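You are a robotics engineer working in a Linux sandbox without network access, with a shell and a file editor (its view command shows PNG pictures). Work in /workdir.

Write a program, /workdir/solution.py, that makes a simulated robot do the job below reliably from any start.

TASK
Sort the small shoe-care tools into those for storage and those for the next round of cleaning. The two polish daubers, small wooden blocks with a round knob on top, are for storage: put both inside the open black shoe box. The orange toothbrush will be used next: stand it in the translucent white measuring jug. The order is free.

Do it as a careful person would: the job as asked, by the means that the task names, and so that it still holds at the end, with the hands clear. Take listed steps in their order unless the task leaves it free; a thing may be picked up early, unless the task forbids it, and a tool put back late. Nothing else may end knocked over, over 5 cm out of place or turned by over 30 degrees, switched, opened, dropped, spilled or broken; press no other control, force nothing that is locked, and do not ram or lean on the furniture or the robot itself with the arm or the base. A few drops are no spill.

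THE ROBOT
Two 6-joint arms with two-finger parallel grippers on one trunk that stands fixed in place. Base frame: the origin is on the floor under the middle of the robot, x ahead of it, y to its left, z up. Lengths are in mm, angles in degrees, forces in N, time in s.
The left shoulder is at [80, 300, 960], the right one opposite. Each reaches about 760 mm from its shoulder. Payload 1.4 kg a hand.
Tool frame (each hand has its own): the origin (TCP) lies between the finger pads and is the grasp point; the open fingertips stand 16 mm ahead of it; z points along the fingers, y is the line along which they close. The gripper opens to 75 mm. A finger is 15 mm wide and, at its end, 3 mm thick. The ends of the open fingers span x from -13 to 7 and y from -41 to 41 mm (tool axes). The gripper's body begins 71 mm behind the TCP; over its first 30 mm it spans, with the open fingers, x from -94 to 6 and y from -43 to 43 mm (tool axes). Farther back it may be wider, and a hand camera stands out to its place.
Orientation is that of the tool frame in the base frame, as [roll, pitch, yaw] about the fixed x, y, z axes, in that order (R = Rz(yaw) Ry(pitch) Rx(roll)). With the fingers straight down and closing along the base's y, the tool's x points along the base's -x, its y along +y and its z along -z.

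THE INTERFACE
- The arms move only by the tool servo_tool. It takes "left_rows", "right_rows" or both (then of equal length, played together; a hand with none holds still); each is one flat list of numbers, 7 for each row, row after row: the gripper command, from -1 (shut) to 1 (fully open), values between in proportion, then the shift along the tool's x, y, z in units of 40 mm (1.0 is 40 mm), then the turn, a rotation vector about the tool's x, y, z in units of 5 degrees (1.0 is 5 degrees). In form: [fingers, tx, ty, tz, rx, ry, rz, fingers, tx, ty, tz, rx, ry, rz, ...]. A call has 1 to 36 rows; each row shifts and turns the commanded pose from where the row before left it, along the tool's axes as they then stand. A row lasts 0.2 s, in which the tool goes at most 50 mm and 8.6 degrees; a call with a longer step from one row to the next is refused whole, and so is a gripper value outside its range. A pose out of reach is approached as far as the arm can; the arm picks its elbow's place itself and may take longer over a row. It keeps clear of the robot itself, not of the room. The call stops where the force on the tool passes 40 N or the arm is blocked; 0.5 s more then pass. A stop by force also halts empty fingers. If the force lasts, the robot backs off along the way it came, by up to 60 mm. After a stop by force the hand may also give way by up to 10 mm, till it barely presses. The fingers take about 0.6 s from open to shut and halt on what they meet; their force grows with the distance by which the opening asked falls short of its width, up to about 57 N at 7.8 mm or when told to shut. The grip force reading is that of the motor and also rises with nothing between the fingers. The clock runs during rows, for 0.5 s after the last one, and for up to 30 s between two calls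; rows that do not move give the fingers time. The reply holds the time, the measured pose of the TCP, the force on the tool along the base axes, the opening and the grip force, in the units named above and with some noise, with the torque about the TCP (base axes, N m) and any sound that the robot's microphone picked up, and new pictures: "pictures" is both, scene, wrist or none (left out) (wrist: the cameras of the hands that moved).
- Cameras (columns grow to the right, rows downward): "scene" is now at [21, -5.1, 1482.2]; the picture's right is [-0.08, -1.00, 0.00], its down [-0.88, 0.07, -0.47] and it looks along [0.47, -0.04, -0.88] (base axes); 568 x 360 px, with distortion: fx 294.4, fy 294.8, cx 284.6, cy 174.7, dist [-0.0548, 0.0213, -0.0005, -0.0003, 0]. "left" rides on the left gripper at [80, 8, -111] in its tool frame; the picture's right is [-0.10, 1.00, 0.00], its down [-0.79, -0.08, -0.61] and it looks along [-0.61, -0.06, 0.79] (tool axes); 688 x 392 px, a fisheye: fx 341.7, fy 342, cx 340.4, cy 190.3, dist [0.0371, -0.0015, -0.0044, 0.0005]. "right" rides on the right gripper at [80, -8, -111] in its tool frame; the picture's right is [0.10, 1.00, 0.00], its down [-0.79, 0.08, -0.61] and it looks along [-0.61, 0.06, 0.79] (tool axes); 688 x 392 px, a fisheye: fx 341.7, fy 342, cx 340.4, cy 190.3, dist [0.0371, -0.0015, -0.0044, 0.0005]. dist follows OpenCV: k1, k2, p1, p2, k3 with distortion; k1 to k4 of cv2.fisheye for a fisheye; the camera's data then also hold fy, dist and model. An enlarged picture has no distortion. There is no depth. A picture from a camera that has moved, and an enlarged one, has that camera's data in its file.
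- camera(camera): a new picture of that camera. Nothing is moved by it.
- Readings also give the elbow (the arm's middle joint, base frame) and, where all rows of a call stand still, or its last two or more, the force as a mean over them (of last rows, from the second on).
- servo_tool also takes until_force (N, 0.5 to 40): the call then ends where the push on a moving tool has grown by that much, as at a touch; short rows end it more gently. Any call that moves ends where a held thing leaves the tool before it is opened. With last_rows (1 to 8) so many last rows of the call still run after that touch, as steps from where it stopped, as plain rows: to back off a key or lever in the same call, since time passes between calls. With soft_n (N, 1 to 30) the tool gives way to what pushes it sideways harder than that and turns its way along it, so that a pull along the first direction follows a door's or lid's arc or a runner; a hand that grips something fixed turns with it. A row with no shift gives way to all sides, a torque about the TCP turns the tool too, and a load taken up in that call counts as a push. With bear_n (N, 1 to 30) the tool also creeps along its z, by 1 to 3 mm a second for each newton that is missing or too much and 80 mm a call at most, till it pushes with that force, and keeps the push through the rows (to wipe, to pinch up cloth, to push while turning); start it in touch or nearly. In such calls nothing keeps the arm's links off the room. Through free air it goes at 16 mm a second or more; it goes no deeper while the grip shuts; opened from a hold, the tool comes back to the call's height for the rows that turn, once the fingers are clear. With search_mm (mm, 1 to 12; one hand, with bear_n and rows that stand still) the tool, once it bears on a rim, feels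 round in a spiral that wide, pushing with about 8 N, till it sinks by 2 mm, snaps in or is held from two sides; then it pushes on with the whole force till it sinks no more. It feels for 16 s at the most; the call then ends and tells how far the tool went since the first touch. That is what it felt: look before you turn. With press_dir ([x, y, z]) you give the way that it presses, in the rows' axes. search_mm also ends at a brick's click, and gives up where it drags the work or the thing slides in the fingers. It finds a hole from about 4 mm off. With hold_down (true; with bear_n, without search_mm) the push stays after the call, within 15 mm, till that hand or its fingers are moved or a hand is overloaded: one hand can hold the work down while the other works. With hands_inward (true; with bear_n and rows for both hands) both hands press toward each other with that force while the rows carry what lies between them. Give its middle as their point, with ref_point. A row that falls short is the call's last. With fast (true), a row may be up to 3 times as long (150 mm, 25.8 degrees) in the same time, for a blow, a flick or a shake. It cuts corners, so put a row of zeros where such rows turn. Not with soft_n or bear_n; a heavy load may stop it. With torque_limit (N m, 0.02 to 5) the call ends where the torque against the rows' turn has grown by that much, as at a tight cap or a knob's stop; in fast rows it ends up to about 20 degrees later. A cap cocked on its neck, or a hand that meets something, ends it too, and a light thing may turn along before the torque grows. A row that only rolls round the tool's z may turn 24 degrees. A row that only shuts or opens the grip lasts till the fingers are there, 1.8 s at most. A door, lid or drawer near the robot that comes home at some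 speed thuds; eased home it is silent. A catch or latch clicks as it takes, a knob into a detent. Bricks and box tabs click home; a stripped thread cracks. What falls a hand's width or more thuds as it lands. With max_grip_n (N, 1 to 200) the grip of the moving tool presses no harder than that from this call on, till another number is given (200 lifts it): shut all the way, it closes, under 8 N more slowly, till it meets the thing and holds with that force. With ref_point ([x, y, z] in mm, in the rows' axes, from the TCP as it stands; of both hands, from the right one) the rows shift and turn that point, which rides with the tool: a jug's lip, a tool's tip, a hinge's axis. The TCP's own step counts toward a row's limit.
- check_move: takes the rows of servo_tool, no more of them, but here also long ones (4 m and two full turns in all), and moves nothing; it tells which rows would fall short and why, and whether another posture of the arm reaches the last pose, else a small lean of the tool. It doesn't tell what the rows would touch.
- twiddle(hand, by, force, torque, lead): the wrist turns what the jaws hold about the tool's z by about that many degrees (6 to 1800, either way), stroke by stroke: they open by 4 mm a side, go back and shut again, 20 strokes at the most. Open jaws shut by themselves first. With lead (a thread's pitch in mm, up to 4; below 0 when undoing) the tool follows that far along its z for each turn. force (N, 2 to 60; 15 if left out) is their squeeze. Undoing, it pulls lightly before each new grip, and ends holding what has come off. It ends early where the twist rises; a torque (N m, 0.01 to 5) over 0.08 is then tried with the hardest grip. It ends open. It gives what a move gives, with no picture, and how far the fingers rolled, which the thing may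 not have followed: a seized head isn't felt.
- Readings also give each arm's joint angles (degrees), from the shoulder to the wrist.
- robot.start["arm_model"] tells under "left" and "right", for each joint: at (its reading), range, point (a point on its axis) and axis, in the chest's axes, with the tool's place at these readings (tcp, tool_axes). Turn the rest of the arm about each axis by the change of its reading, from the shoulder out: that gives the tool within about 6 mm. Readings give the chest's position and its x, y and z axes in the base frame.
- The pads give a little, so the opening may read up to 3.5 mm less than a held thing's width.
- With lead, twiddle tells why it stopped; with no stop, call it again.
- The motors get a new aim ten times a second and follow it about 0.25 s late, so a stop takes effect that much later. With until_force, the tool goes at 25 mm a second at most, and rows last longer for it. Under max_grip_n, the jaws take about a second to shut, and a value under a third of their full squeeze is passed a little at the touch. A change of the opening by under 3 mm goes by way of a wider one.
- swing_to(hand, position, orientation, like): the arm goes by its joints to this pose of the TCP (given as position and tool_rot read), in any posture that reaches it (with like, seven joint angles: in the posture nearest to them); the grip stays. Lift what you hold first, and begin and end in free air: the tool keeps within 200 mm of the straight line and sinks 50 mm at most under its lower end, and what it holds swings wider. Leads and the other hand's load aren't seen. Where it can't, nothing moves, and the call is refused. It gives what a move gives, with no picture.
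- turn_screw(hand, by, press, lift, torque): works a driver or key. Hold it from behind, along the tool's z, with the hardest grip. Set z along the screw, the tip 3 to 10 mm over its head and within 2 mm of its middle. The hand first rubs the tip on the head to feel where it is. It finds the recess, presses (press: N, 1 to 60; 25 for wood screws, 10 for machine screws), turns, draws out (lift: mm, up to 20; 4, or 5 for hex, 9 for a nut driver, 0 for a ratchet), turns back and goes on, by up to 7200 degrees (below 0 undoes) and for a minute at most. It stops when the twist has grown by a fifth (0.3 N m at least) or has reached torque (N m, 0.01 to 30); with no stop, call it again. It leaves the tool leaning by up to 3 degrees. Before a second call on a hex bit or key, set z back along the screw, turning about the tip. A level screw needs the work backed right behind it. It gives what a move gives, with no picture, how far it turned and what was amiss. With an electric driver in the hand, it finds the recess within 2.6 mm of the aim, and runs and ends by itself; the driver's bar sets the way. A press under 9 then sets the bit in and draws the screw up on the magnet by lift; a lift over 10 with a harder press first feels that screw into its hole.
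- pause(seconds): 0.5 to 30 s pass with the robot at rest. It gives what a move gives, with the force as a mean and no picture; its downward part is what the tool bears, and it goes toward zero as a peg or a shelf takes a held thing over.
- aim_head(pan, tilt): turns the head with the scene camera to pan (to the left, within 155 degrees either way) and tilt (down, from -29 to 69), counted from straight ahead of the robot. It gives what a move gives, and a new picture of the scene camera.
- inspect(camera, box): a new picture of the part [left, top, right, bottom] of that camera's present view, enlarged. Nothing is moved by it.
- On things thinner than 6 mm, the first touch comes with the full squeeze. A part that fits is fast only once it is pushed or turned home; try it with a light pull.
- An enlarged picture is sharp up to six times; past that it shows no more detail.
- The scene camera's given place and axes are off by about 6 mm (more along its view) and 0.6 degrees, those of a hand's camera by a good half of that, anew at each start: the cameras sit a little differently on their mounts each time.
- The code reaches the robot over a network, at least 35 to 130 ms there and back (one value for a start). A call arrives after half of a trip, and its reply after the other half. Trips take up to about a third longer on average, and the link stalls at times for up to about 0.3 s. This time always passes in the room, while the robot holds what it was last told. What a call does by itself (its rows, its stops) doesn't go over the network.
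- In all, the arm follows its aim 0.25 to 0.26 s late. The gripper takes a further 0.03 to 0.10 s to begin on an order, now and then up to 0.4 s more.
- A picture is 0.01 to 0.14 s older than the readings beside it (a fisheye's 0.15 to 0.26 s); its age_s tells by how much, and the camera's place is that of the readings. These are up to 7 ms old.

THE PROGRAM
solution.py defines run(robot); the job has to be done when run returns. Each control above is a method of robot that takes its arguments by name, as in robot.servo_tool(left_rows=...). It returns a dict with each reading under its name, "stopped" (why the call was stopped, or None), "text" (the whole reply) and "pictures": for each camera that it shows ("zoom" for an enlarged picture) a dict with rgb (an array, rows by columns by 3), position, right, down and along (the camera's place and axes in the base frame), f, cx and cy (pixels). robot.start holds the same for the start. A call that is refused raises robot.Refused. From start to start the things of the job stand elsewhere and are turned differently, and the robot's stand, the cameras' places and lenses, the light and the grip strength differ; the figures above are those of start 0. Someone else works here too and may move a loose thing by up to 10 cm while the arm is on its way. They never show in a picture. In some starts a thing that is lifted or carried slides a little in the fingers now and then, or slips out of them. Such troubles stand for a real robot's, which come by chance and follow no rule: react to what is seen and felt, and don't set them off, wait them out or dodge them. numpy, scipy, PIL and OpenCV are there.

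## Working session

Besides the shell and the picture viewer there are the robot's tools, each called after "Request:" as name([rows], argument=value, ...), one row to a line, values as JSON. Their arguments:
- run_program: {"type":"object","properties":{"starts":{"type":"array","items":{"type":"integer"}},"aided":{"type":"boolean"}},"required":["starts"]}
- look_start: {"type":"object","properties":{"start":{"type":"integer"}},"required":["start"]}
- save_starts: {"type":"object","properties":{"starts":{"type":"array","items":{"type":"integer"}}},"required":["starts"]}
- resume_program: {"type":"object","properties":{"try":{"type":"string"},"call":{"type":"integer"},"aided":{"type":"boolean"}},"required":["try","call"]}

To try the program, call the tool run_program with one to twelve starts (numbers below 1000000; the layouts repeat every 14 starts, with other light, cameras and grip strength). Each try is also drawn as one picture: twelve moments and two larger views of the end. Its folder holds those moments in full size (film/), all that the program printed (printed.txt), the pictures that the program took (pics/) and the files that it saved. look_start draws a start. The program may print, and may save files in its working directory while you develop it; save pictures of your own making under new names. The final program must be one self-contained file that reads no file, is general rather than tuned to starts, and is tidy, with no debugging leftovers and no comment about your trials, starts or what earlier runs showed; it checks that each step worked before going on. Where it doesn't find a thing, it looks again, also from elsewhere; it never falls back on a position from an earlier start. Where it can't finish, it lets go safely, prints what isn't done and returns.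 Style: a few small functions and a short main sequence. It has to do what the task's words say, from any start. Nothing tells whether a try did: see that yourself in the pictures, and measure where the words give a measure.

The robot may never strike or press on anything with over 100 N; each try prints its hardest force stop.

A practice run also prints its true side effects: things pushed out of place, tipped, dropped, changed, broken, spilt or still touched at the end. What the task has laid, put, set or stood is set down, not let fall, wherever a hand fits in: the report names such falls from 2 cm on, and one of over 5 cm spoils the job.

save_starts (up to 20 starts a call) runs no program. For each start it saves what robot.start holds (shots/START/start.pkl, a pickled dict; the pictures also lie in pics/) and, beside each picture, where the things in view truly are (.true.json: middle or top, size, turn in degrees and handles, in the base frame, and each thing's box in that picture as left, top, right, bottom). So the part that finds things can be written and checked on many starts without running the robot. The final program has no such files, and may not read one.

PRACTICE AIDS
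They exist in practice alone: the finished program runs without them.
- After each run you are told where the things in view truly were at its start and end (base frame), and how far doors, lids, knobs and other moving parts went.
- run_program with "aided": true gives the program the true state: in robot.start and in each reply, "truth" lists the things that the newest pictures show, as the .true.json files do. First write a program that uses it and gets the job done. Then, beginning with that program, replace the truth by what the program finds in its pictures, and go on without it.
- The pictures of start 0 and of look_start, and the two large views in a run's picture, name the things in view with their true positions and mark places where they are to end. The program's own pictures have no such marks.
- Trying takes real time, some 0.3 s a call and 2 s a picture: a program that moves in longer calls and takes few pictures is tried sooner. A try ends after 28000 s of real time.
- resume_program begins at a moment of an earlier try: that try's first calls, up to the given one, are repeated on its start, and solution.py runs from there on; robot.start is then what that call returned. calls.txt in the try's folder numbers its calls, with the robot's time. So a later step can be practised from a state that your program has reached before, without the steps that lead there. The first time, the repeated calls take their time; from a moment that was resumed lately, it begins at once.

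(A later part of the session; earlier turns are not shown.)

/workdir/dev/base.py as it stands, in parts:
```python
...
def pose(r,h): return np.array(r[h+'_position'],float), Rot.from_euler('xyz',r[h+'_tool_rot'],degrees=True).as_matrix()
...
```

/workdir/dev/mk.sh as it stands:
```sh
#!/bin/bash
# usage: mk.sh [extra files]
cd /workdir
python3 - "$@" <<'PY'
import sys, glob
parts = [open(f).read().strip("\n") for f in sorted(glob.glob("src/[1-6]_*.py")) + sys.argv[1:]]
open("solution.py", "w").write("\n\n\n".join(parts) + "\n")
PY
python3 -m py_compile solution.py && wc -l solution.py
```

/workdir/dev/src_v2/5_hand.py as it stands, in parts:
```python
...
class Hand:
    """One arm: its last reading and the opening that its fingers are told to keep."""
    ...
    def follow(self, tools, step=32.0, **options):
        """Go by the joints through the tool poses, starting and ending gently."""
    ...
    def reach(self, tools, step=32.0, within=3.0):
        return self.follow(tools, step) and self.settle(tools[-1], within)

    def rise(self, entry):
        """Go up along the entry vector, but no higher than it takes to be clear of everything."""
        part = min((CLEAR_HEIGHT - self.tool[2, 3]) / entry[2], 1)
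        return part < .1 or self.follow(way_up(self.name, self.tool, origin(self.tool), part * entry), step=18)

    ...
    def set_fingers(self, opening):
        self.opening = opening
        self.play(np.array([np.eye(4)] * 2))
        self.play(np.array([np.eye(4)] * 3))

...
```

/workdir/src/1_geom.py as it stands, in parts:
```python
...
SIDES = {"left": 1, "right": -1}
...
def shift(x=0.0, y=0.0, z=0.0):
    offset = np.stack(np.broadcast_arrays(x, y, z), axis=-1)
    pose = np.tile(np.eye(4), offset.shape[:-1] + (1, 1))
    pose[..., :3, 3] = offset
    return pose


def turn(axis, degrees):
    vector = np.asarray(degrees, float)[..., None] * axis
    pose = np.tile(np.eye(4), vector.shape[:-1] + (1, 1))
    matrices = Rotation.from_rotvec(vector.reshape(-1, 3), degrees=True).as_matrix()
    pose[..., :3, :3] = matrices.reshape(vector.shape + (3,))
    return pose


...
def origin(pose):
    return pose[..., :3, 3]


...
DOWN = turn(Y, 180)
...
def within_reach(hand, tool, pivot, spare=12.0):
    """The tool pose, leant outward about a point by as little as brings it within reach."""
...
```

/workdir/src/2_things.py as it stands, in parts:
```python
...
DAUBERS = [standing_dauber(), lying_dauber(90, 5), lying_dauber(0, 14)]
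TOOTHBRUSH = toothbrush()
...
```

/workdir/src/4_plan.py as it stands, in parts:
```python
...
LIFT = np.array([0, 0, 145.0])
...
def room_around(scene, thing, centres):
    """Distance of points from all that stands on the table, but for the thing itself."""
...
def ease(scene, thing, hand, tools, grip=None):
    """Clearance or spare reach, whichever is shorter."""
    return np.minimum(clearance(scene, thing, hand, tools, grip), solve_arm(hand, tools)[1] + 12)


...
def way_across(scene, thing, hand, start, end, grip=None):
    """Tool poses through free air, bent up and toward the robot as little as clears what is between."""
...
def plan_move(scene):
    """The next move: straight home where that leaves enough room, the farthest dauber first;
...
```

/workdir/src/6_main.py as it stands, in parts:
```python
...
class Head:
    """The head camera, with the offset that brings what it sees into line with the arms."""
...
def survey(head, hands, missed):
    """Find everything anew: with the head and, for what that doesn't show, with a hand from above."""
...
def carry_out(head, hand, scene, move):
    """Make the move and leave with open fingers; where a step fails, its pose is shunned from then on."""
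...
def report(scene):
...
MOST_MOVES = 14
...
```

```bash
cd /workdir && cat > dev/force.py <<'E'
# ---- dev: force the rare paths
_run, _aim0, _done = run, aim, set()
def aim(head, hand, scene, move):
    ok = _aim0(head, hand, scene, move)
    if move.thing.kind is TOOTHBRUSH and "t" not in _done or move.thing.kind is DAUBERS[0] and "d" not in _done:
        _done.add(move.thing.kind.name[0]); print("(forced put-back)", end=" ")
        return False
    return ok
def run(robot):
    head, hands = Head(robot), {name: Hand(robot, name) for name in SIDES}
    scene = survey(head, hands, [])
    d = min((t for t in scene.loose if t.kind is DAUBERS[0]), key=lambda t: t.pose[0, 3])
    hand = hands["left"]; hand.set_fingers(0)
    best = None
    for a in range(0, 360, 15):
        way = origin(turn(Z, a) @ shift(1))
        pts = origin(d.pose) + 20 * Z + np.linspace(-40, 110, 12)[:, None] * way
        tools = np.array([within_reach("left", shift(*(origin(d.pose) + 78 * Z + s * way)) @ turn(Y, -20) @ DOWN, origin(d.pose) + 78 * Z) for s in (-45, 0, 50)])
        q = min(room_around(scene, d, pts).min() - 20, ease(scene, d, "left", tools).min(), (pts[:, 0] - scene.edge).min() - 20) + 8 * abs(way @ d.pose[:3, 1])
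        if best is None or q > best[0]: best = q, tools
    tools = best[1]
    up = within_reach("left", shift(z=110) @ tools[0], origin(tools[0]) + 110 * Z)
    hand.reach(way_across(scene, d, "left", hand.tool, up)); hand.reach([tools[0]], step=15); hand.follow(list(tools[1:]), step=15)
    hand.rise(LIFT); hand.set_fingers(60); print("(tipped)", end=" ")
    _run_from(robot, head, hands)
def _run_from(robot, head, hands):
    missed = []
    scene = survey(head, hands, missed)
    for _ in range(MOST_MOVES):
        move = plan_move(scene)
        if not move:
            break
        carry_out(head, hands[move.hand], scene, move)
        scene = survey(head, hands, missed)
    report(scene)
E
dev/mk.sh dev/trace.py dev/force.py
```

```text
1212 solution.py
```

Request:
run_program(starts=[0,1,2,4,6,9], aided=true)

```text
start 0: the program ran to its end; ended at 459 s after 231 calls; force stops 0; side effects: none; picture: runs/016_start0/film.png
truly, at the start (base frame, mm): black polish dauber middle [464.0, -1.0, 790.0], turned -83.0 degrees; shoe box middle [584.0, 243.0, 808.0], turned -79.0 degrees; brown polish dauber middle [686.0, 21.0, 790.0], turned 33.0 degrees; toothbrush middle [518.0, -98.0, 758.0], turned 29.0 degrees; measuring jug middle [553.0, -283.0, 822.0], turned 172.0 degrees; box lid middle [560.0, 620.0, 768.0], turned -90.0 degrees; front box flap middle [730.0, 485.0, 954.0], turned to 0.1 degrees (shut -245.0, open 0.0); wooden shoe brush middle [765.0, -335.0, 767.0], turned -32.0 degrees; scrubber handle middle [761.0, -171.0, 803.0], turned to 14.9 degrees (shut 0.0, open 80.0); white scrubber middle [828.0, -205.0, 778.0], turned -27.0 degrees
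truly, at the end (base frame, mm): black polish dauber middle [623.0, 180.0, 777.0], turned 97.0 degrees; shoe box middle [578.0, 244.0, 808.0], turned -80.0 degrees; brown polish dauber middle [593.0, 317.0, 794.0], turned 105.0 degrees; toothbrush middle [581.0, -278.0, 839.0], turned 37.0 degrees; measuring jug middle [553.0, -283.0, 822.0], turned 173.0 degrees; front box flap middle [730.0, 485.0, 954.0], turned to 0.1 degrees (shut -245.0, open 0.0)
truly, parts that move: front box flap turns from -245 (shut) to 0 (open) degrees: 0.1 at the start, 0.1 to 0.1 on the way, 0.1 at the end; scrubber handle turns from 0 (shut) to 80 (open) degrees: 14.9 at the start, 14.9 to 14.9 on the way, 14.9 at the end; right box flap turns from -255 (shut) to 0 (open) degrees: 0.1 at the start, 0.1 to 0.1 on the way, 0.1 at the end
(tipped) S too[522, -99]/28:0.80 dau[692, 21]/31:0.91 B J 0
ld20 (forced put-back) S too[521, -100]/29:0.82 dau[701, 16]/30:0.90 dauL[464, 63]/92:0.79 B J 0
ld14 S too[524, -99]/29:0.83 dauL[467, 64]/94:0.85 B dau[614, 323]/13:0.70 J 0
ld22   take False gap 56.0
S too[524, -99]/29:0.80 dauL[467, 61]/96:0.84 B dau[614, 323]/-40:0.70 J 0
ld20 S too[523, -106]/29:0.78 B dau[606, 319]/108:0.65 dauL[619, 185]/50:0.66 J 0
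rt*17 S too[516, -1]/-69:0.93 B dau[601, 324]/97:0.67 dauL[635, 184]/96:0.67 J 0
rt19 (forced put-back) S too[502, 16]/-72:0.93 B dau[600, 328]/11:0.70 dauL[633, 186]/94:0.72 J 0
rt19 S B dau[599, 328]/121:0.67 dauL[633, 187]/94:0.71 J 1
Done: both daubers are in the box and the toothbrush stands in the jug.

start 1: the program ran to its end; ended at 388 s after 200 calls; force stops 0; side effects: none; picture: runs/016_start1/film.png
truly, at the start (base frame, mm): black polish dauber middle [475.0, 112.0, 790.0], turned -171.0 degrees; shoe box middle [528.0, 371.0, 808.0], turned 80.0 degrees; brown polish dauber middle [626.0, 121.0, 790.0], turned -107.0 degrees; toothbrush middle [528.0, -21.0, 758.0], turned -174.0 degrees; measuring jug middle [540.0, -249.0, 822.0], turned 179.0 degrees; wooden shoe brush middle [765.0, -235.0, 767.0], turned -32.0 degrees; scrubber handle middle [761.0, -71.0, 803.0], turned to 14.9 degrees (shut 0.0, open 80.0); front box flap middle [730.0, 585.0, 954.0], turned to 0.1 degrees (shut -245.0, open 0.0)
truly, at the end (base frame, mm): black polish dauber middle [536.0, 293.0, 794.0], turned -100.0 degrees; shoe box middle [558.0, 333.0, 808.0], turned 79.0 degrees; brown polish dauber middle [568.0, 388.0, 794.0], turned -85.0 degrees; toothbrush middle [551.0, -243.0, 836.0], turned 85.0 degrees; measuring jug middle [540.0, -249.0, 822.0], turned 179.0 degrees
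truly, parts that move: scrubber handle turns from 0 (shut) to 80 (open) degrees: 14.9 at the start, 14.9 to 14.9 on the way, 14.9 at the end; front box flap turns from -245 (shut) to 0 (open) degrees: 0.1 at the start, 0.1 to 0.1 on the way, 0.1 at the end; right box flap turns from -255 (shut) to 0 (open) degrees: 0.1 at the start, 0.1 to 0.1 on the way, 0.1 at the end
(tipped) ld26 (forced put-back) ld26 rt15 (forced put-back) rt15 rd*12   sight [-1, 1, 12] 0.41
  take False gap 57.3
ld7 Done: both daubers are in the box and the toothbrush stands in the jug.

start 2: the program ran to its end; ended at 322 s after 170 calls; force stops 0; side effects: none; picture: runs/016_start2/film.png
truly, at the start (base frame, mm): black polish dauber middle [501.0, 69.0, 790.0], turned 166.0 degrees; shoe box middle [593.0, 280.0, 808.0], turned 80.0 degrees; brown polish dauber middle [705.0, -9.0, 790.0], turned -170.0 degrees; toothbrush middle [586.0, -97.0, 758.0], turned 162.0 degrees; measuring jug middle [523.0, -284.0, 822.0], turned 141.0 degrees; wooden shoe brush middle [765.0, -285.0, 767.0], turned -32.0 degrees; scrubber handle middle [761.0, -121.0, 803.0], turned to 14.9 degrees (shut 0.0, open 80.0); front box flap middle [730.0, 535.0, 954.0], turned to 0.1 degrees (shut -245.0, open 0.0); box lid middle [560.0, 670.0, 768.0], turned -90.0 degrees
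truly, at the end (base frame, mm): black polish dauber middle [589.0, 251.0, 794.0], turned 124.0 degrees; shoe box middle [593.0, 280.0, 808.0], turned 80.0 degrees; brown polish dauber middle [602.0, 329.0, 794.0], turned -67.0 degrees; toothbrush middle [537.0, -306.0, 838.0], turned -80.0 degrees; measuring jug middle [523.0, -284.0, 822.0], turned 141.0 degrees; front box flap middle [730.0, 535.0, 954.0], turned to 0.1 degrees (shut -245.0, open 0.0)
truly, parts that move: scrubber handle turns from 0 (shut) to 80 (open) degrees: 14.9 at the start, 14.9 to 14.9 on the way, 14.9 at the end; front box flap turns from -245 (shut) to 0 (open) degrees: 0.1 at the start, 0.1 to 0.1 on the way, 0.1 at the end; right box flap turns from -255 (shut) to 0 (open) degrees: 0.1 at the start, 0.1 to 0.1 on the way, 0.1 at the end
(tipped) ld16 (forced put-back) ld27 ld14 rt15 (forced put-back) rt15 Done: both daubers are in the box and the toothbrush stands in the jug.

start 4: the program ran to its end; ended at 394 s after 198 calls; force stops 0; side effects: none; picture: runs/016_start4/film.png
truly, at the start (base frame, mm): black polish dauber middle [471.0, 78.0, 790.0], turned 126.0 degrees; shoe box middle [473.0, 325.0, 808.0], turned -94.0 degrees; brown polish dauber middle [637.0, 167.0, 790.0], turned -88.0 degrees; toothbrush middle [470.0, -29.0, 758.0], turned 153.0 degrees; measuring jug middle [470.0, -252.0, 822.0], turned 13.0 degrees; front box flap middle [680.0, 535.0, 954.0], turned to 0.1 degrees (shut -245.0, open 0.0); box lid middle [510.0, 670.0, 768.0], turned -90.0 degrees; wooden shoe brush middle [715.0, -285.0, 767.0], turned -32.0 degrees
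truly, at the end (base frame, mm): black polish dauber middle [513.0, 152.0, 767.0], turned 96.0 degrees; shoe box middle [468.0, 339.0, 808.0], turned -95.0 degrees; brown polish dauber middle [477.0, 382.0, 794.0], turned -32.0 degrees; toothbrush middle [461.0, -267.0, 838.0], turned -78.0 degrees; measuring jug middle [470.0, -252.0, 822.0], turned 13.0 degrees; front box flap middle [680.0, 535.0, 954.0], turned to 0.1 degrees (shut -245.0, open 0.0)
truly, parts that move: front box flap turns from -245 (shut) to 0 (open) degrees: 0.1 at the start, 0.1 to 0.1 on the way, 0.1 at the end; scrubber handle turns from 0 (shut) to 80 (open) degrees: 14.9 at the start, 14.9 to 14.9 on the way, 14.9 at the end; right box flap turns from -255 (shut) to 0 (open) degrees: 0.1 at the start, 0.1 to 0.1 on the way, 0.1 at the end
(tipped) S too[479, -31]/153:0.94 dau[646, 164]/91:0.85 dauL[534, 114]/34:0.83 B J 0
ld18 (forced put-back) S too[474, -29]/153:0.94 dau[641, 166]/89:0.85 dauL[530, 116]/34:0.80 B J 0
ld18 S too[474, -26]/153:0.94 dauL[530, 119]/34:0.83 B dau[492, 374]/128:0.71 J 0
rt22 (forced put-back) S too[480, -44]/154:0.94 dauL[534, 106]/34:0.83 B dau[495, 361]/18:0.78 J 0
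rt22 S dauL[534, 100]/34:0.81 B dau[495, 353]/-23:0.71 J 1
ld10   take False gap 56.2
S dauL[521, 136]/4:0.78 B dau[493, 367]/89:0.77 J 1
ld-5   sight [3, -2, -2] 0.40
  take False gap 48.1
S dauL[522, 136]/4:0.77 B dau[492, 369]/135:0.74 J 1
ld-4   sight [-14, 10, 0] 0.43
  take False gap 48.1
S dauL[521, 136]/4:0.77 B dau[492, 369]/135:0.76 J 1
Not done: 1 of 2 daubers seen in the box, the toothbrush seen in the jug, 1 of the tools still on the table.

start 6: the program ran to its end; ended at 545 s after 266 calls; force stops 0; side effects: none; picture: runs/016_start6/film.png
truly, at the start (base frame, mm): black polish dauber middle [444.0, 24.0, 790.0], turned -87.0 degrees; shoe box middle [567.0, 227.0, 808.0], turned 89.0 degrees; brown polish dauber middle [651.0, 26.0, 790.0], turned 21.0 degrees; toothbrush middle [560.0, -90.0, 758.0], turned -19.0 degrees; measuring jug middle [521.0, -251.0, 822.0], turned 33.0 degrees; wooden shoe brush middle [715.0, -335.0, 767.0], turned -32.0 degrees; front box flap middle [680.0, 485.0, 954.0], turned to 0.1 degrees (shut -245.0, open 0.0); scrubber handle middle [711.0, -171.0, 803.0], turned to 14.9 degrees (shut 0.0, open 80.0); box lid middle [510.0, 620.0, 768.0], turned -90.0 degrees; white scrubber middle [778.0, -205.0, 778.0], turned -27.0 degrees; scrubber pad middle [771.0, -201.0, 759.0]
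truly, at the end (base frame, mm): black polish dauber middle [562.0, 216.0, 794.0], turned 150.0 degrees; shoe box middle [567.0, 227.0, 808.0], turned 89.0 degrees; brown polish dauber middle [562.0, 294.0, 794.0], turned 106.0 degrees; toothbrush middle [531.0, -271.0, 843.0], turned -22.0 degrees; measuring jug middle [521.0, -251.0, 822.0], turned 33.0 degrees; front box flap middle [680.0, 485.0, 954.0], turned to 0.1 degrees (shut -245.0, open 0.0); box lid middle [510.0, 620.0, 768.0], turned -90.0 degrees
truly, parts that move: front box flap turns from -245 (shut) to 0 (open) degrees: 0.1 at the start, 0.1 to 0.1 on the way, 0.1 at the end; scrubber handle turns from 0 (shut) to 80 (open) degrees: 14.9 at the start, 14.9 to 14.9 on the way, 14.9 at the end; right box flap turns from -255 (shut) to 0 (open) degrees: 0.1 at the start, 0.1 to 0.1 on the way, 0.1 at the end
(tipped) ld27 (forced put-back) ld27 rt*17 rt22    stop: r  the held thing left the tool;  [422, -47, 892] gap 0.0
  bring False gap 0.0
rt22    stop: r  the held thing left the tool;  [407, -33, 895] gap 0.0
  bring False gap 0.0
rt22 (forced put-back) rt22 rd*16 ld26 Done: both daubers are in the box and the toothbrush stands in the jug.

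start 9: the program ran to its end; ended at 541 s after 267 calls; force stops 0; side effects: none; picture: runs/016_start9/film.png
truly, at the start (base frame, mm): black polish dauber middle [571.0, -10.0, 790.0], turned -91.0 degrees; shoe box middle [530.0, 310.0, 808.0], turned -76.0 degrees; brown polish dauber middle [646.0, 7.0, 790.0], turned 162.0 degrees; toothbrush middle [518.0, 19.0, 758.0], turned -91.0 degrees; measuring jug middle [524.0, -312.0, 822.0], turned -83.0 degrees; wooden shoe brush middle [715.0, -285.0, 767.0], turned -32.0 degrees; scrubber handle middle [711.0, -121.0, 803.0], turned to 14.9 degrees (shut 0.0, open 80.0); front box flap middle [680.0, 535.0, 954.0], turned to 0.1 degrees (shut -245.0, open 0.0); box lid middle [510.0, 670.0, 768.0], turned -90.0 degrees; white scrubber middle [778.0, -155.0, 778.0], turned -27.0 degrees; scrubber pad middle [771.0, -151.0, 759.0]; charging lead plug middle [795.0, 331.0, 753.0], turned 165.0 degrees
truly, at the end (base frame, mm): black polish dauber middle [531.0, 373.0, 774.0], turned 80.0 degrees; shoe box middle [525.0, 319.0, 808.0], turned -77.0 degrees; brown polish dauber middle [558.0, 224.0, 794.0], turned 101.0 degrees; toothbrush middle [515.0, -286.0, 833.0], turned 93.0 degrees; measuring jug middle [524.0, -311.0, 822.0], turned -83.0 degrees; front box flap middle [680.0, 535.0, 954.0], turned to 0.1 degrees (shut -245.0, open 0.0)
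truly, parts that move: scrubber handle turns from 0 (shut) to 80 (open) degrees: 14.9 at the start, 14.9 to 14.9 on the way, 14.9 at the end; front box flap turns from -245 (shut) to 0 (open) degrees: 0.1 at the start, 0.1 to 0.1 on the way, 0.1 at the end; right box flap turns from -255 (shut) to 0 (open) degrees: 0.1 at the start, 0.1 to 0.1 on the way, 0.1 at the end
(tipped) S too[519, 23]/-91:0.95 dau[648, 11]/162:0.93 dauL[574, 74]/87:0.91 B J 0
ld25 (forced put-back) S too[519, 22]/-91:0.95 dau[655, 6]/165:0.94 dauL[574, 73]/87:0.88 B J 0
ld25 S too[522, 21]/-91:0.94 dauL[578, 72]/87:0.91 B dau[574, 223]/118:0.80 J 0
ld18   take False gap 56.5
S too[522, 21]/-91:0.94 dauL[563, 76]/77:0.91 B dau[573, 226]/58:0.80 J 0
ld14   take False gap 56.5
S too[479, 20]/-60:0.95 dauL[526, 86]/36:0.91 B dau[572, 227]/-27:0.81 J 0
ld21 S too[478, 26]/-60:0.94 B dau[569, 236]/69:0.79 dauL[523, 392]/44:0.85 J 0
rt19 (forced put-back) S too[478, 31]/-60:0.94 B dau[567, 236]/135:0.83 dauL[521, 393]/45:0.88 J 0
rt17   sight [-28, -69, 12] 0.66
  take False gap 36.0
S too[456, -52]/-60:0.96 B dau[567, 236]/-27:0.84 dauL[518, 392]/43:0.89 J 0
rt*22 S too[454, -18]/-90:0.94 B dau[565, 234]/86:0.85 dauL[518, 392]/44:0.89 J 0
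rt22 Done: both daubers are in the box and the toothbrush stands in the jug.
```

```bash
cd /workdir && echo ==6; awk '/^survey/{n++} n==5||n==6' runs/016_start6/trace.txt | cut -c1-170; echo ==1; grep -E "^survey|^ M|sight|aim" runs/016_start1/trace.txt | cut -c1-170; sed -n 1,14p runs/016_start1/trace.txt | cut -c1-150
```

```text
==6
survey sho[567, 226]/88:0.90 mea[519, -256]/34:0.93 too[452, -82]/131:0.95 dau[651, 23]/18:0.90 inbox dau[567, 217]/76:0.79 injug 0 edge 390.0 offset [-2, 0, 0]
 M r too -> jug Q22 tilt 24 aslant 0.0
   r 25   t 230.9 at [407, -30, 930] gap 36.0 F [-4, -7, -1] want [405, -29, 926] sp 28 
   r 7   t 232.8 at [407, -26, 821] gap 36.0 F [-1, 0, 1] want [405, -29, 817] sp 79 
   r 2   t 233.8 at [406, -28, 817] gap 36.0 F [-1, 0, 2] want [406, -28, 818] sp 78 
  sight [2, 3, -4] 0.96
   r 3   t 236.3 at [406, -30, 804] gap 36.0 F [-2, -1, 1] want [409, -28, 806] sp 78 
   r 2   t 237.3 at [409, -29, 804] gap 36.0 F [-3, -5, 0] want [408, -28, 806] sp 79 
   r 5   t 238.8 at [423, -39, 782] gap 36.0 F [-1, 0, 3] want [422, -42, 777] sp 85 
   r 2   t 239.8 at [422, -41, 778] gap 36.0 F [-1, -1, 2] want [422, -41, 778] sp 84 
   r 20 bear  t 244.4 at [422, -41, 765] gap 36.1 F [-4, -3, 6] 
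   r 1   t 245.4 at [421, -42, 765] gap 16.2 F [-2, 0, 6] 
   r 2   t 246.3 at [421, -42, 765] gap 16.2 F [-2, -1, 6] 
   r 20 bear  t 250.9 at [421, -42, 765] gap 16.2 F [-3, 0, 7] 
   r 1   t 251.9 at [424, -41, 765] gap 8.5 F [-3, 2, 6] 
   r 2   t 252.9 at [424, -41, 765] gap 8.5 F [0, 1, 6] 
   r 9   t 255.3 at [422, -48, 892] gap 0.0 F [-1, -2, -2] want [422, -42, 918] sp 36 
  take True gap 0.0
   r 20  STOP 1 (right hand): the held thing left the tool; the commanded pose is now the t 256.2 at [422, -47, 892] gap 0.0 F [0, 1, 1] want [534, -244, 1066] sp 66 
  bring False gap 0.0
   r 1   t 257.2 at [422, -47, 892] gap 36.0 F [0, 0, 1] 
   r 2   t 258.1 at [422, -47, 892] gap 36.0 F [0, 0, 1] 
   r 11   t 260.9 at [445, -32, 1054] gap 36.0 F [-1, -1, -2] want [443, -32, 1062] sp 6 
   r 24   t 266.4 at [367, -380, 1124] gap 36.0 F [-1, 1, -1] want [370, -380, 1120] sp 80 
survey sho[566, 228]/88:0.90 mea[519, -254]/34:0.92 too[437, -67]/130:0.91 dau[651, 25]/18:0.91 inbox dau[569, 219]/114:0.81 injug 0 edge 394.0 offset [-1, 3, 0]
 M r too -> jug Q22 tilt 24 aslant 0.0
   r 25   t 282.6 at [396, -12, 932] gap 36.0 F [-5, -8, -2] want [390, -13, 926] sp 21 
   r 2   t 283.6 at [392, -12, 928] gap 36.0 F [1, 0, 1] want [392, -13, 928] sp 20 
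   r 7   t 285.6 at [390, -13, 820] gap 36.0 F [0, 2, 2] want [390, -13, 817] sp 71 
  sight [1, 2, -4] 0.88
   r 3   t 288.0 at [392, -13, 806] gap 36.0 F [1, 2, 1] want [393, -14, 806] sp 73 
   r 5   t 289.5 at [405, -27, 776] gap 36.0 F [1, 1, 2] want [406, -28, 777] sp 81 
   r 20 bear  t 294.1 at [406, -26, 766] gap 36.1 F [-4, -2, 6] 
   r 1   t 295.1 at [404, -28, 765] gap 16.4 F [-5, -3, 6] 
   r 2   t 296.1 at [404, -28, 765] gap 16.4 F [-4, -3, 6] 
   r 20 bear  t 300.6 at [404, -28, 765] gap 16.4 F [-4, -2, 7] 
   r 1   t 301.6 at [404, -27, 765] gap 8.5 F [-2, 0, 7] 
   r 2   t 302.6 at [404, -27, 765] gap 8.5 F [-4, 0, 7] 
   r 9   t 305.0 at [406, -34, 894] gap 0.0 F [0, 0, -2] want [406, -28, 918] sp 30 
  take True gap 0.0
   r 33  STOP 1 (right hand): the held thing left the tool; the commanded pose is now the t 305.9 at [407, -33, 895] gap 0.0 F [2, 1, 0] want [496, -290, 1066] sp 21 
  bring False gap 0.0
   r 1   t 306.9 at [406, -33, 895] gap 36.0 F [0, 0, 0] 
   r 2   t 307.9 at [406, -33, 895] gap 36.0 F [0, 1, -1] 
   r 11   t 310.6 at [414, -56, 1058] gap 36.0 F [0, 1, -1] want [415, -58, 1065] sp 24 
   r 24   t 316.0 at [372, -384, 1123] gap 36.0 F [2, 0, 2] want [370, -380, 1120] sp 80 
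==1
survey sho[547, 387]/79:0.90 mea[571, -244]/180:0.93 too[554, -10]/-174:0.97 dau[496, 125]/9:0.91 dau[651, 136]/76:0.91 inbox injug 0 edge 458.0 offset [0, 0, 0]
survey sho[577, 348]/79:0.88 mea[571, -244]/180:0.92 too[554, -10]/-174:0.97 dau[653, 136]/72:0.92 dau[496, 125]/9:0.90 inbox injug 0 edge 462.0 offset [0, 0, 0]
 M l dau -> box Q26 tilt 21 aslant 0.0
  sight [-23, -9, -1] 0.92
  sight [-1, -3, 2] 0.89
  aim True [543, 345, 753]
survey sho[562, 342]/79:0.87 mea[555, -250]/180:0.93 too[540, -17]/-174:0.97 dau[638, 128]/72:0.91 dau[482, 118]/11:0.93 inbox injug 0 edge 446.0 offset [-14, -7, 0]
 M l dau -> box Q26 tilt 15 aslant 0.0
  sight [-4, -8, -1] 1.05
  aim True [531, 292, 753]
survey sho[561, 337]/79:0.85 mea[553, -255]/180:0.92 too[537, -23]/-174:0.97 dau[636, 124]/72:0.93 inbox dau[547, 300]/-27:0.75 injug 0 edge 446.0 offset [-17, -12, 0]
 M r too -> jug Q15 tilt 44 aslant 0.0
  sight [-10, 10, 7] 0.86
  sight [-9, -2, 6] 0.88
  aim True [553, -227, 754]
survey sho[549, 343]/79:0.85 mea[544, -251]/180:0.92 too[529, -8]/-170:0.97 dau[625, 128]/68:0.90 inbox dau[535, 304]/20:0.76 injug 0 edge 434.0 offset [-28, -7, 0]
 M r too -> jug Q15 tilt 44 aslant 0.0
  sight [-1, 1, 10] 0.85
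  aim True [562, -279, 754]
survey sho[548, 342]/79:0.86 mea[544, -250]/179:0.92 dau[624, 129]/72:0.92 inbox dau[534, 305]/16:0.76 injug 1 edge 434.0 offset [-28, -6, 0]
 M r dau -> [579, 80] Q12 tilt 63 aslant 0.0
  sight [-1, 1, 12] 0.41
survey sho[548, 342]/79:0.85 mea[544, -250]/179:0.92 dau[624, 129]/72:0.92 inbox dau[534, 305]/-13:0.74 injug 1 edge 434.0 offset [-28, -6, 0]
 M l dau -> box Q7 tilt 51 aslant 0.0
  sight [2, -8, 2] 0.78
  aim True [559, 387, 753]
survey sho[551, 339]/79:0.85 mea[544, -253]/179:0.92 inbox dau[569, 401]/-27:0.81 dau[537, 302]/69:0.76 injug 1 edge 434.0 offset [-27, -11, 0]
   l 8   t 2.2 at [397, 299, 990] gap 74.9 F [1, -1, -1] want [397, 299, 995] sp 18 
   l 9   t 4.6 at [369, 379, 1125] gap 74.9 F [1, -1, 2] want [370, 380, 1120] sp 80 
   r 8   t 6.8 at [398, -297, 989] gap 74.9 F [-2, 0, -2] want [398, -297, 994] sp 19 
   r 9   t 9.2 at [370, -379, 1125] gap 74.9 F [2, 0, 5] want [370, -380, 1120] sp 80 
survey sho[547, 387]/79:0.90 mea[571, -244]/180:0.93 too[554, -10]/-174:0.97 dau[496, 125]/9:0.91 dau[651, 136]/76:0.91 inbox injug 0 edge 458.0 offse
   l 1   t 18.9 at [369, 380, 1124] gap 0.0 F [2, 1, 2] 
   l 2   t 19.9 at [369, 380, 1124] gap 0.0 F [1, 0, 2] 
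   l 11   t 22.7 at [484, 169, 942] gap 0.0 F [-4, 2, -1] want [484, 168, 938] sp 73 
   l 2   t 23.7 at [484, 168, 938] gap 0.0 F [-2, 1, -1] want [484, 169, 939] sp 73 
   l 9   t 26.1 at [488, 166, 833] gap 0.0 F [-2, 2, 1] want [484, 168, 828] sp 116 
   l 2   t 27.2 at [486, 168, 830] gap 0.0 F [-4, 1, 2] want [485, 168, 829] sp 114 
   l 2   t 28.2 at [484, 169, 827] gap 0.0 F [1, 0, 1] want [485, 168, 828] sp 115 
   l 8   t 30.3 at [505, 80, 824] gap 0.0 F [-8, 6, 0] want [509, 77, 828] sp 58 
   l 10   t 32.9 at [504, 80, 955] gap 0.0 F [-1, -1, -4] want [505, 80, 969] sp 18 
```

```bash
cd /workdir && echo ==9; awk '/^survey/{n++} n==4||n==5' runs/016_start9/trace.txt | cut -c1-150; echo ==0;  awk '/^survey/{n++} n==4' runs/016_start0/trace.txt | cut -c1-150; echo ==4;  awk '/^survey/{n++} n==6' runs/016_start4/trace.txt | cut -c1-150
```

```text
==9
survey sho[534, 314]/103:0.88 mea[529, -308]/-83:0.95 too[522, 21]/-91:0.94 dauL[578, 72]/87:0.91 inbox dau[574, 223]/118:0.80 injug 0 edge 398.0 offs
 M l dauL -> box Q18 tilt 16 aslant 0.0
   l 25   t 171.0 at [572, 96, 940] gap 56.5 F [7, -4, 2] want [569, 89, 932] sp 12 
   l 2   t 172.1 at [570, 91, 935] gap 56.5 F [-6, 4, 0] want [570, 91, 934] sp 12 
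   l 7   t 174.1 at [567, 89, 822] gap 56.5 F [-8, 5, 0] want [569, 89, 823] sp 7 
  sight [-2, 9, 0] 0.94
   l 3   t 176.4 at [570, 97, 809] gap 56.5 F [5, -4, 0] want [569, 100, 815] sp 14 
   l 2   t 177.4 at [568, 98, 808] gap 56.5 F [7, -5, 1] want [569, 99, 814] sp 13 
   l 2   t 178.4 at [565, 102, 809] gap 56.5 F [5, -3, -1] want [569, 99, 813] sp 14 
   l 2   t 179.5 at [567, 101, 816] gap 56.5 F [-1, 0, -2] want [568, 100, 814] sp 15 
   l 5   t 181.2 at [580, 108, 797] gap 56.5 F [-14, 6, 2] want [577, 109, 784] sp 15 
   l 3   t 182.4 at [583, 107, 795] gap 56.5 F [-1, -1, 2] want [578, 109, 787] sp 14 
   l 2   t 183.5 at [584, 106, 793] gap 56.5 F [-3, 2, 2] want [579, 108, 787] sp 14 
   l 2   t 184.6 at [586, 106, 792] gap 56.5 F [-6, 3, 4] want [579, 108, 786] sp 13 
  take False gap 56.5
   l 1   t 185.7 at [579, 109, 783] gap 71.6 F [-1, 1, 2] 
   l 2   t 186.7 at [579, 110, 783] gap 71.6 F [-1, 1, 2] 
   l 10   t 189.3 at [575, 112, 903] gap 71.6 F [4, -3, -1] want [579, 110, 928] sp 14 
   l 25   t 195.0 at [369, 379, 1126] gap 71.6 F [1, -1, 0] want [370, 380, 1120] sp 80 
survey sho[533, 316]/103:0.89 mea[529, -308]/-83:0.95 too[522, 21]/-91:0.94 dauL[563, 76]/77:0.91 inbox dau[573, 226]/58:0.80 injug 0 edge 398.0 offse
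 M l dauL -> box Q14 tilt 37 aslant 0.17
   l 15   t 207.6 at [539, 77, 926] gap 56.5 F [-10, 9, -4] want [537, 76, 919] sp 23 
   l 7   t 209.6 at [541, 76, 816] gap 56.5 F [-1, 0, 2] want [537, 76, 810] sp 28 
   l 2   t 210.7 at [541, 75, 815] gap 56.5 F [-6, 5, 2] want [538, 76, 812] sp 27 
   l 2   t 211.7 at [541, 76, 816] gap 56.5 F [2, -1, 2] want [538, 76, 812] sp 27 
   l 2   t 212.9 at [541, 74, 815] gap 56.5 F [-5, 5, 4] want [538, 76, 812] sp 27 
  sight [-6, 4, 3] 0.70
   l 3   t 215.1 at [544, 77, 814] gap 56.5 F [-3, 2, 5] want [535, 83, 807] sp 35 
   l 3   t 216.3 at [540, 78, 814] gap 56.5 F [-4, 2, 5] want [538, 81, 808] sp 32 
   l 2   t 217.4 at [539, 79, 813] gap 56.5 F [-6, 3, 7] want [536, 82, 809] sp 33 
   l 2   t 218.4 at [540, 79, 813] gap 56.5 F [-3, 0, 9] want [536, 82, 808] sp 33 
   l 6   t 220.3 at [538, 107, 771] gap 56.5 F [-4, 0, 7] want [557, 102, 783] sp 32 
   l 4   t 221.7 at [538, 107, 771] gap 56.5 F [-6, 0, 6] want [552, 103, 780] sp 37 
   l 4   t 223.2 at [539, 107, 772] gap 56.2 F [1, -6, 6] want [552, 103, 780] sp 36 
   l 3   t 224.4 at [563, 112, 774] gap 56.5 F [0, -1, 1] want [552, 103, 780] sp 36 
  take False gap 56.5
   l 1   t 225.5 at [563, 112, 774] gap 71.6 F [-5, 3, 0] 
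   l 2   t 226.5 at [563, 112, 774] gap 71.6 F [-5, 2, 1] 
   l 10   t 229.2 at [563, 112, 907] gap 71.6 F [5, -3, 0] want [563, 112, 919] sp 16 
   l 15   t 232.8 at [369, 381, 1125] gap 71.6 F [4, -1, 6] want [370, 380, 1120] sp 80 
==0
survey sho[589, 246]/101:0.89 mea[562, -285]/173:0.96 too[524, -99]/29:0.83 dauL[467, 64]/94:0.85 inbox dau[614, 323]/13:0.70 injug 0 edge 462.0 offse
 M l dauL -> box Q22 tilt 20 aslant 0.34
   l 21   t 183.5 at [443, 99, 936] gap 55.7 F [0, -1, 1] want [444, 100, 930] sp 95 
   l 7   t 185.5 at [444, 98, 823] gap 55.7 F [0, 0, 0] want [444, 100, 821] sp 95 
  sight [-11, -8, -4] 0.69
   l 3   t 187.6 at [437, 92, 808] gap 55.7 F [-2, 4, 3] want [436, 91, 810] sp 100 
  sight [-1, -4, -3] 0.65
   l 2   t 189.6 at [432, 89, 805] gap 55.7 F [-2, 3, 1] want [435, 87, 807] sp 101 
   l 2   t 190.6 at [434, 87, 806] gap 55.7 F [0, 0, 0] want [434, 87, 807] sp 101 
   l 5   t 192.2 at [456, 79, 788] gap 55.7 F [-3, 2, 3] want [450, 83, 777] sp 99 
   l 3   t 193.4 at [459, 79, 787] gap 55.7 F [-2, 2, 5] want [452, 82, 780] sp 99 
   l 2   t 194.3 at [459, 78, 786] gap 56.0 F [-4, 3, 6] want [453, 82, 780] sp 98 
   l 2   t 195.3 at [459, 78, 786] gap 56.0 F [0, 1, 7] want [453, 82, 780] sp 98 
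  take False gap 56.0
   l 1   t 196.3 at [457, 81, 783] gap 71.1 F [-2, 1, 7] 
   l 2   t 197.3 at [457, 81, 782] gap 71.1 F [-1, 1, 6] 
   l 10   t 199.9 at [446, 88, 892] gap 71.1 F [-1, 0, -2] want [457, 81, 928] sp 98 
   l 22   t 204.9 at [373, 383, 1121] gap 71.1 F [4, 0, 3] want [370, 380, 1120] sp 80 
==4
survey sho[483, 307]/85:0.89 mea[475, -265]/13:0.92 dauL[534, 100]/34:0.81 inbox dau[495, 353]/-23:0.71 injug 1 edge 402.0 offset [0, -14, 0]
 M l dauL -> box Q10 tilt 28 aslant 0.34
   l 19   t 303.2 at [533, 99, 934] gap 56.5 F [-11, 9, -1] want [534, 99, 927] sp 15 
   l 7   t 305.2 at [537, 98, 822] gap 56.5 F [-6, 4, 2] want [534, 99, 818] sp 31 
   l 2   t 306.1 at [534, 99, 816] gap 56.5 F [-5, 4, 3] want [535, 99, 819] sp 30 
  sight [-6, 20, 2] 0.88
   l 4   t 308.9 at [535, 117, 814] gap 56.4 F [5, -6, 1] want [531, 122, 813] sp 48 
   l 2   t 309.9 at [535, 118, 814] gap 56.4 F [2, -2, 2] want [532, 120, 813] sp 46 
   l 2   t 310.8 at [534, 121, 814] gap 56.4 F [7, -6, 1] want [532, 121, 813] sp 47 
  sight [0, 17, 2] 0.79
   l 3   t 313.3 at [528, 141, 813] gap 56.4 F [4, -3, 2] want [531, 138, 815] sp 58 
   l 2   t 314.2 at [528, 142, 813] gap 56.4 F [5, -5, 2] want [531, 139, 814] sp 59 
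   l 2   t 315.2 at [528, 141, 813] gap 56.5 F [-6, 4, 1] want [531, 139, 814] sp 59 
   l 2   t 316.2 at [530, 141, 814] gap 56.4 F [3, -3, 1] want [531, 139, 814] sp 59 
   l 5   t 317.7 at [554, 150, 804] gap 56.4 F [-6, 2, 5] want [548, 153, 787] sp 55 
   l 3   t 318.9 at [555, 149, 803] gap 56.3 F [-3, 0, 8] want [550, 152, 791] sp 53 
   l 3   t 320.1 at [555, 149, 801] gap 56.2 F [-5, 1, 10] want [550, 152, 791] sp 53 
   l 3   t 321.2 at [555, 149, 800] gap 56.2 F [-3, 1, 14] want [550, 152, 791] sp 53 
  take False gap 56.2
   l 1   t 322.2 at [561, 149, 804] gap 70.7 F [-4, 0, 13] 
   l 2   t 323.2 at [561, 149, 804] gap 70.7 F [-3, 0, 12] 
   l 10   t 325.7 at [553, 157, 894] gap 71.0 F [-7, 4, -2] want [561, 149, 949] sp 14 
   l 19   t 330.1 at [371, 381, 1118] gap 71.0 F [1, -1, 1] want [370, 380, 1120] sp 80 
```

```bash
cd /workdir && for s in 6 9 0 4; do echo $s $(ls runs/016_start$s/pics | grep -E "(left|right).png" | tr '\n' ' '); done; grep -E "camera|aim_head" runs/016_start6/calls.txt | awk '{print $1,$2,$3,$4,$5}' | tr '\n' ';' | cut -c1-1500; head -3 runs/016_start6/calls.txt
```

```text
6 000_left.png 000_right.png 035_left.png 068_left.png 102_right.png 104_right.png 117_right.png 138_right.png 151_right.png 166_right.png 177_right.png 191_right.png 202_right.png 223_right.png 234_right.png 254_right.png 279_left.png 281_left.png
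9 000_left.png 000_right.png 039_left.png 043_left.png 080_left.png 084_left.png 113_left.png 138_left.png 161_left.png 176_left.png 199_right.png 211_right.png 232_right.png 244_right.png 257_right.png 275_right.png 287_right.png 302_right.png
0 000_left.png 000_right.png 034_left.png 038_left.png 042_right.png 049_left.png 083_left.png 114_left.png 116_left.png 136_left.png 148_left.png 169_right.png 171_right.png 187_right.png 203_right.png 215_right.png 239_right.png 252_right.png
4 000_left.png 000_right.png 038_left.png 078_left.png 109_right.png 112_right.png 125_right.png 149_right.png 161_right.png 182_left.png 186_left.png 206_left.png 210_left.png 221_left.png
5 10.2 s aim_head ;22 41.1 s aim_head ;29 54.8 s camera ;38 69.8 s aim_head ;49 94.7 s aim_head ;56 109.8 s camera ;69 133.2 s aim_head ;77 151.1 s aim_head ;84 167.3 s camera ;86 169.5 s camera ;97 189.8 s camera ;108 217.4 s aim_head ;115 233.9 s camera ;127 255.3 s camera ;133 267.5 s aim_head ;140 285.7 s camera ;150 305.1 s camera ;156 317.1 s aim_head ;163 335.1 s camera ;173 354.7 s camera ;176 360.6 s aim_head ;186 384.4 s aim_head ;193 402.3 s camera ;203 421.6 s camera ;205 428.8 s aim_head ;214 446.3 s aim_head ;222 462.3 s camera ;239 493.3 s aim_head ;246 506.9 s camera ;248 509.2 s camera ;255 522.6 s aim_head ;264 541.3 s aim_head ;
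1 2.2 s servo_tool
2 4.5 s servo_tool
3 6.7 s servo_tool
```

```bash
cd /workdir && python3 - <<'E'
import cv2,numpy as np
def sheet(items,out,cols=3):
    ims=[]
    for d,n in items:
        im=cv2.imread(f'runs/{d}/pics/{n}.png'); im=im[0:340,130:570].copy(); cv2.putText(im,d[9:]+' '+n,(5,330),0,.6,(0,255,255),2); ims.append(im)
    cv2.imwrite(out,np.vstack([np.hstack(ims[i:i+cols]) for i in range(0,len(ims),cols)]))
sheet([('016_start6',n+'_right') for n in ('138','151','166','177','191','202')],'pics/s6.png')
sheet([('016_start9','113_left'),('016_start9','138_left'),('016_start9','161_left'),('016_start0','116_left'),('016_start0','136_left'),('016_start0','148_left'),('016_start4','182_left'),('016_start4','186_left'),('016_start4','206_left')],'pics/sL.png')
E
```

```text
(no output)
```

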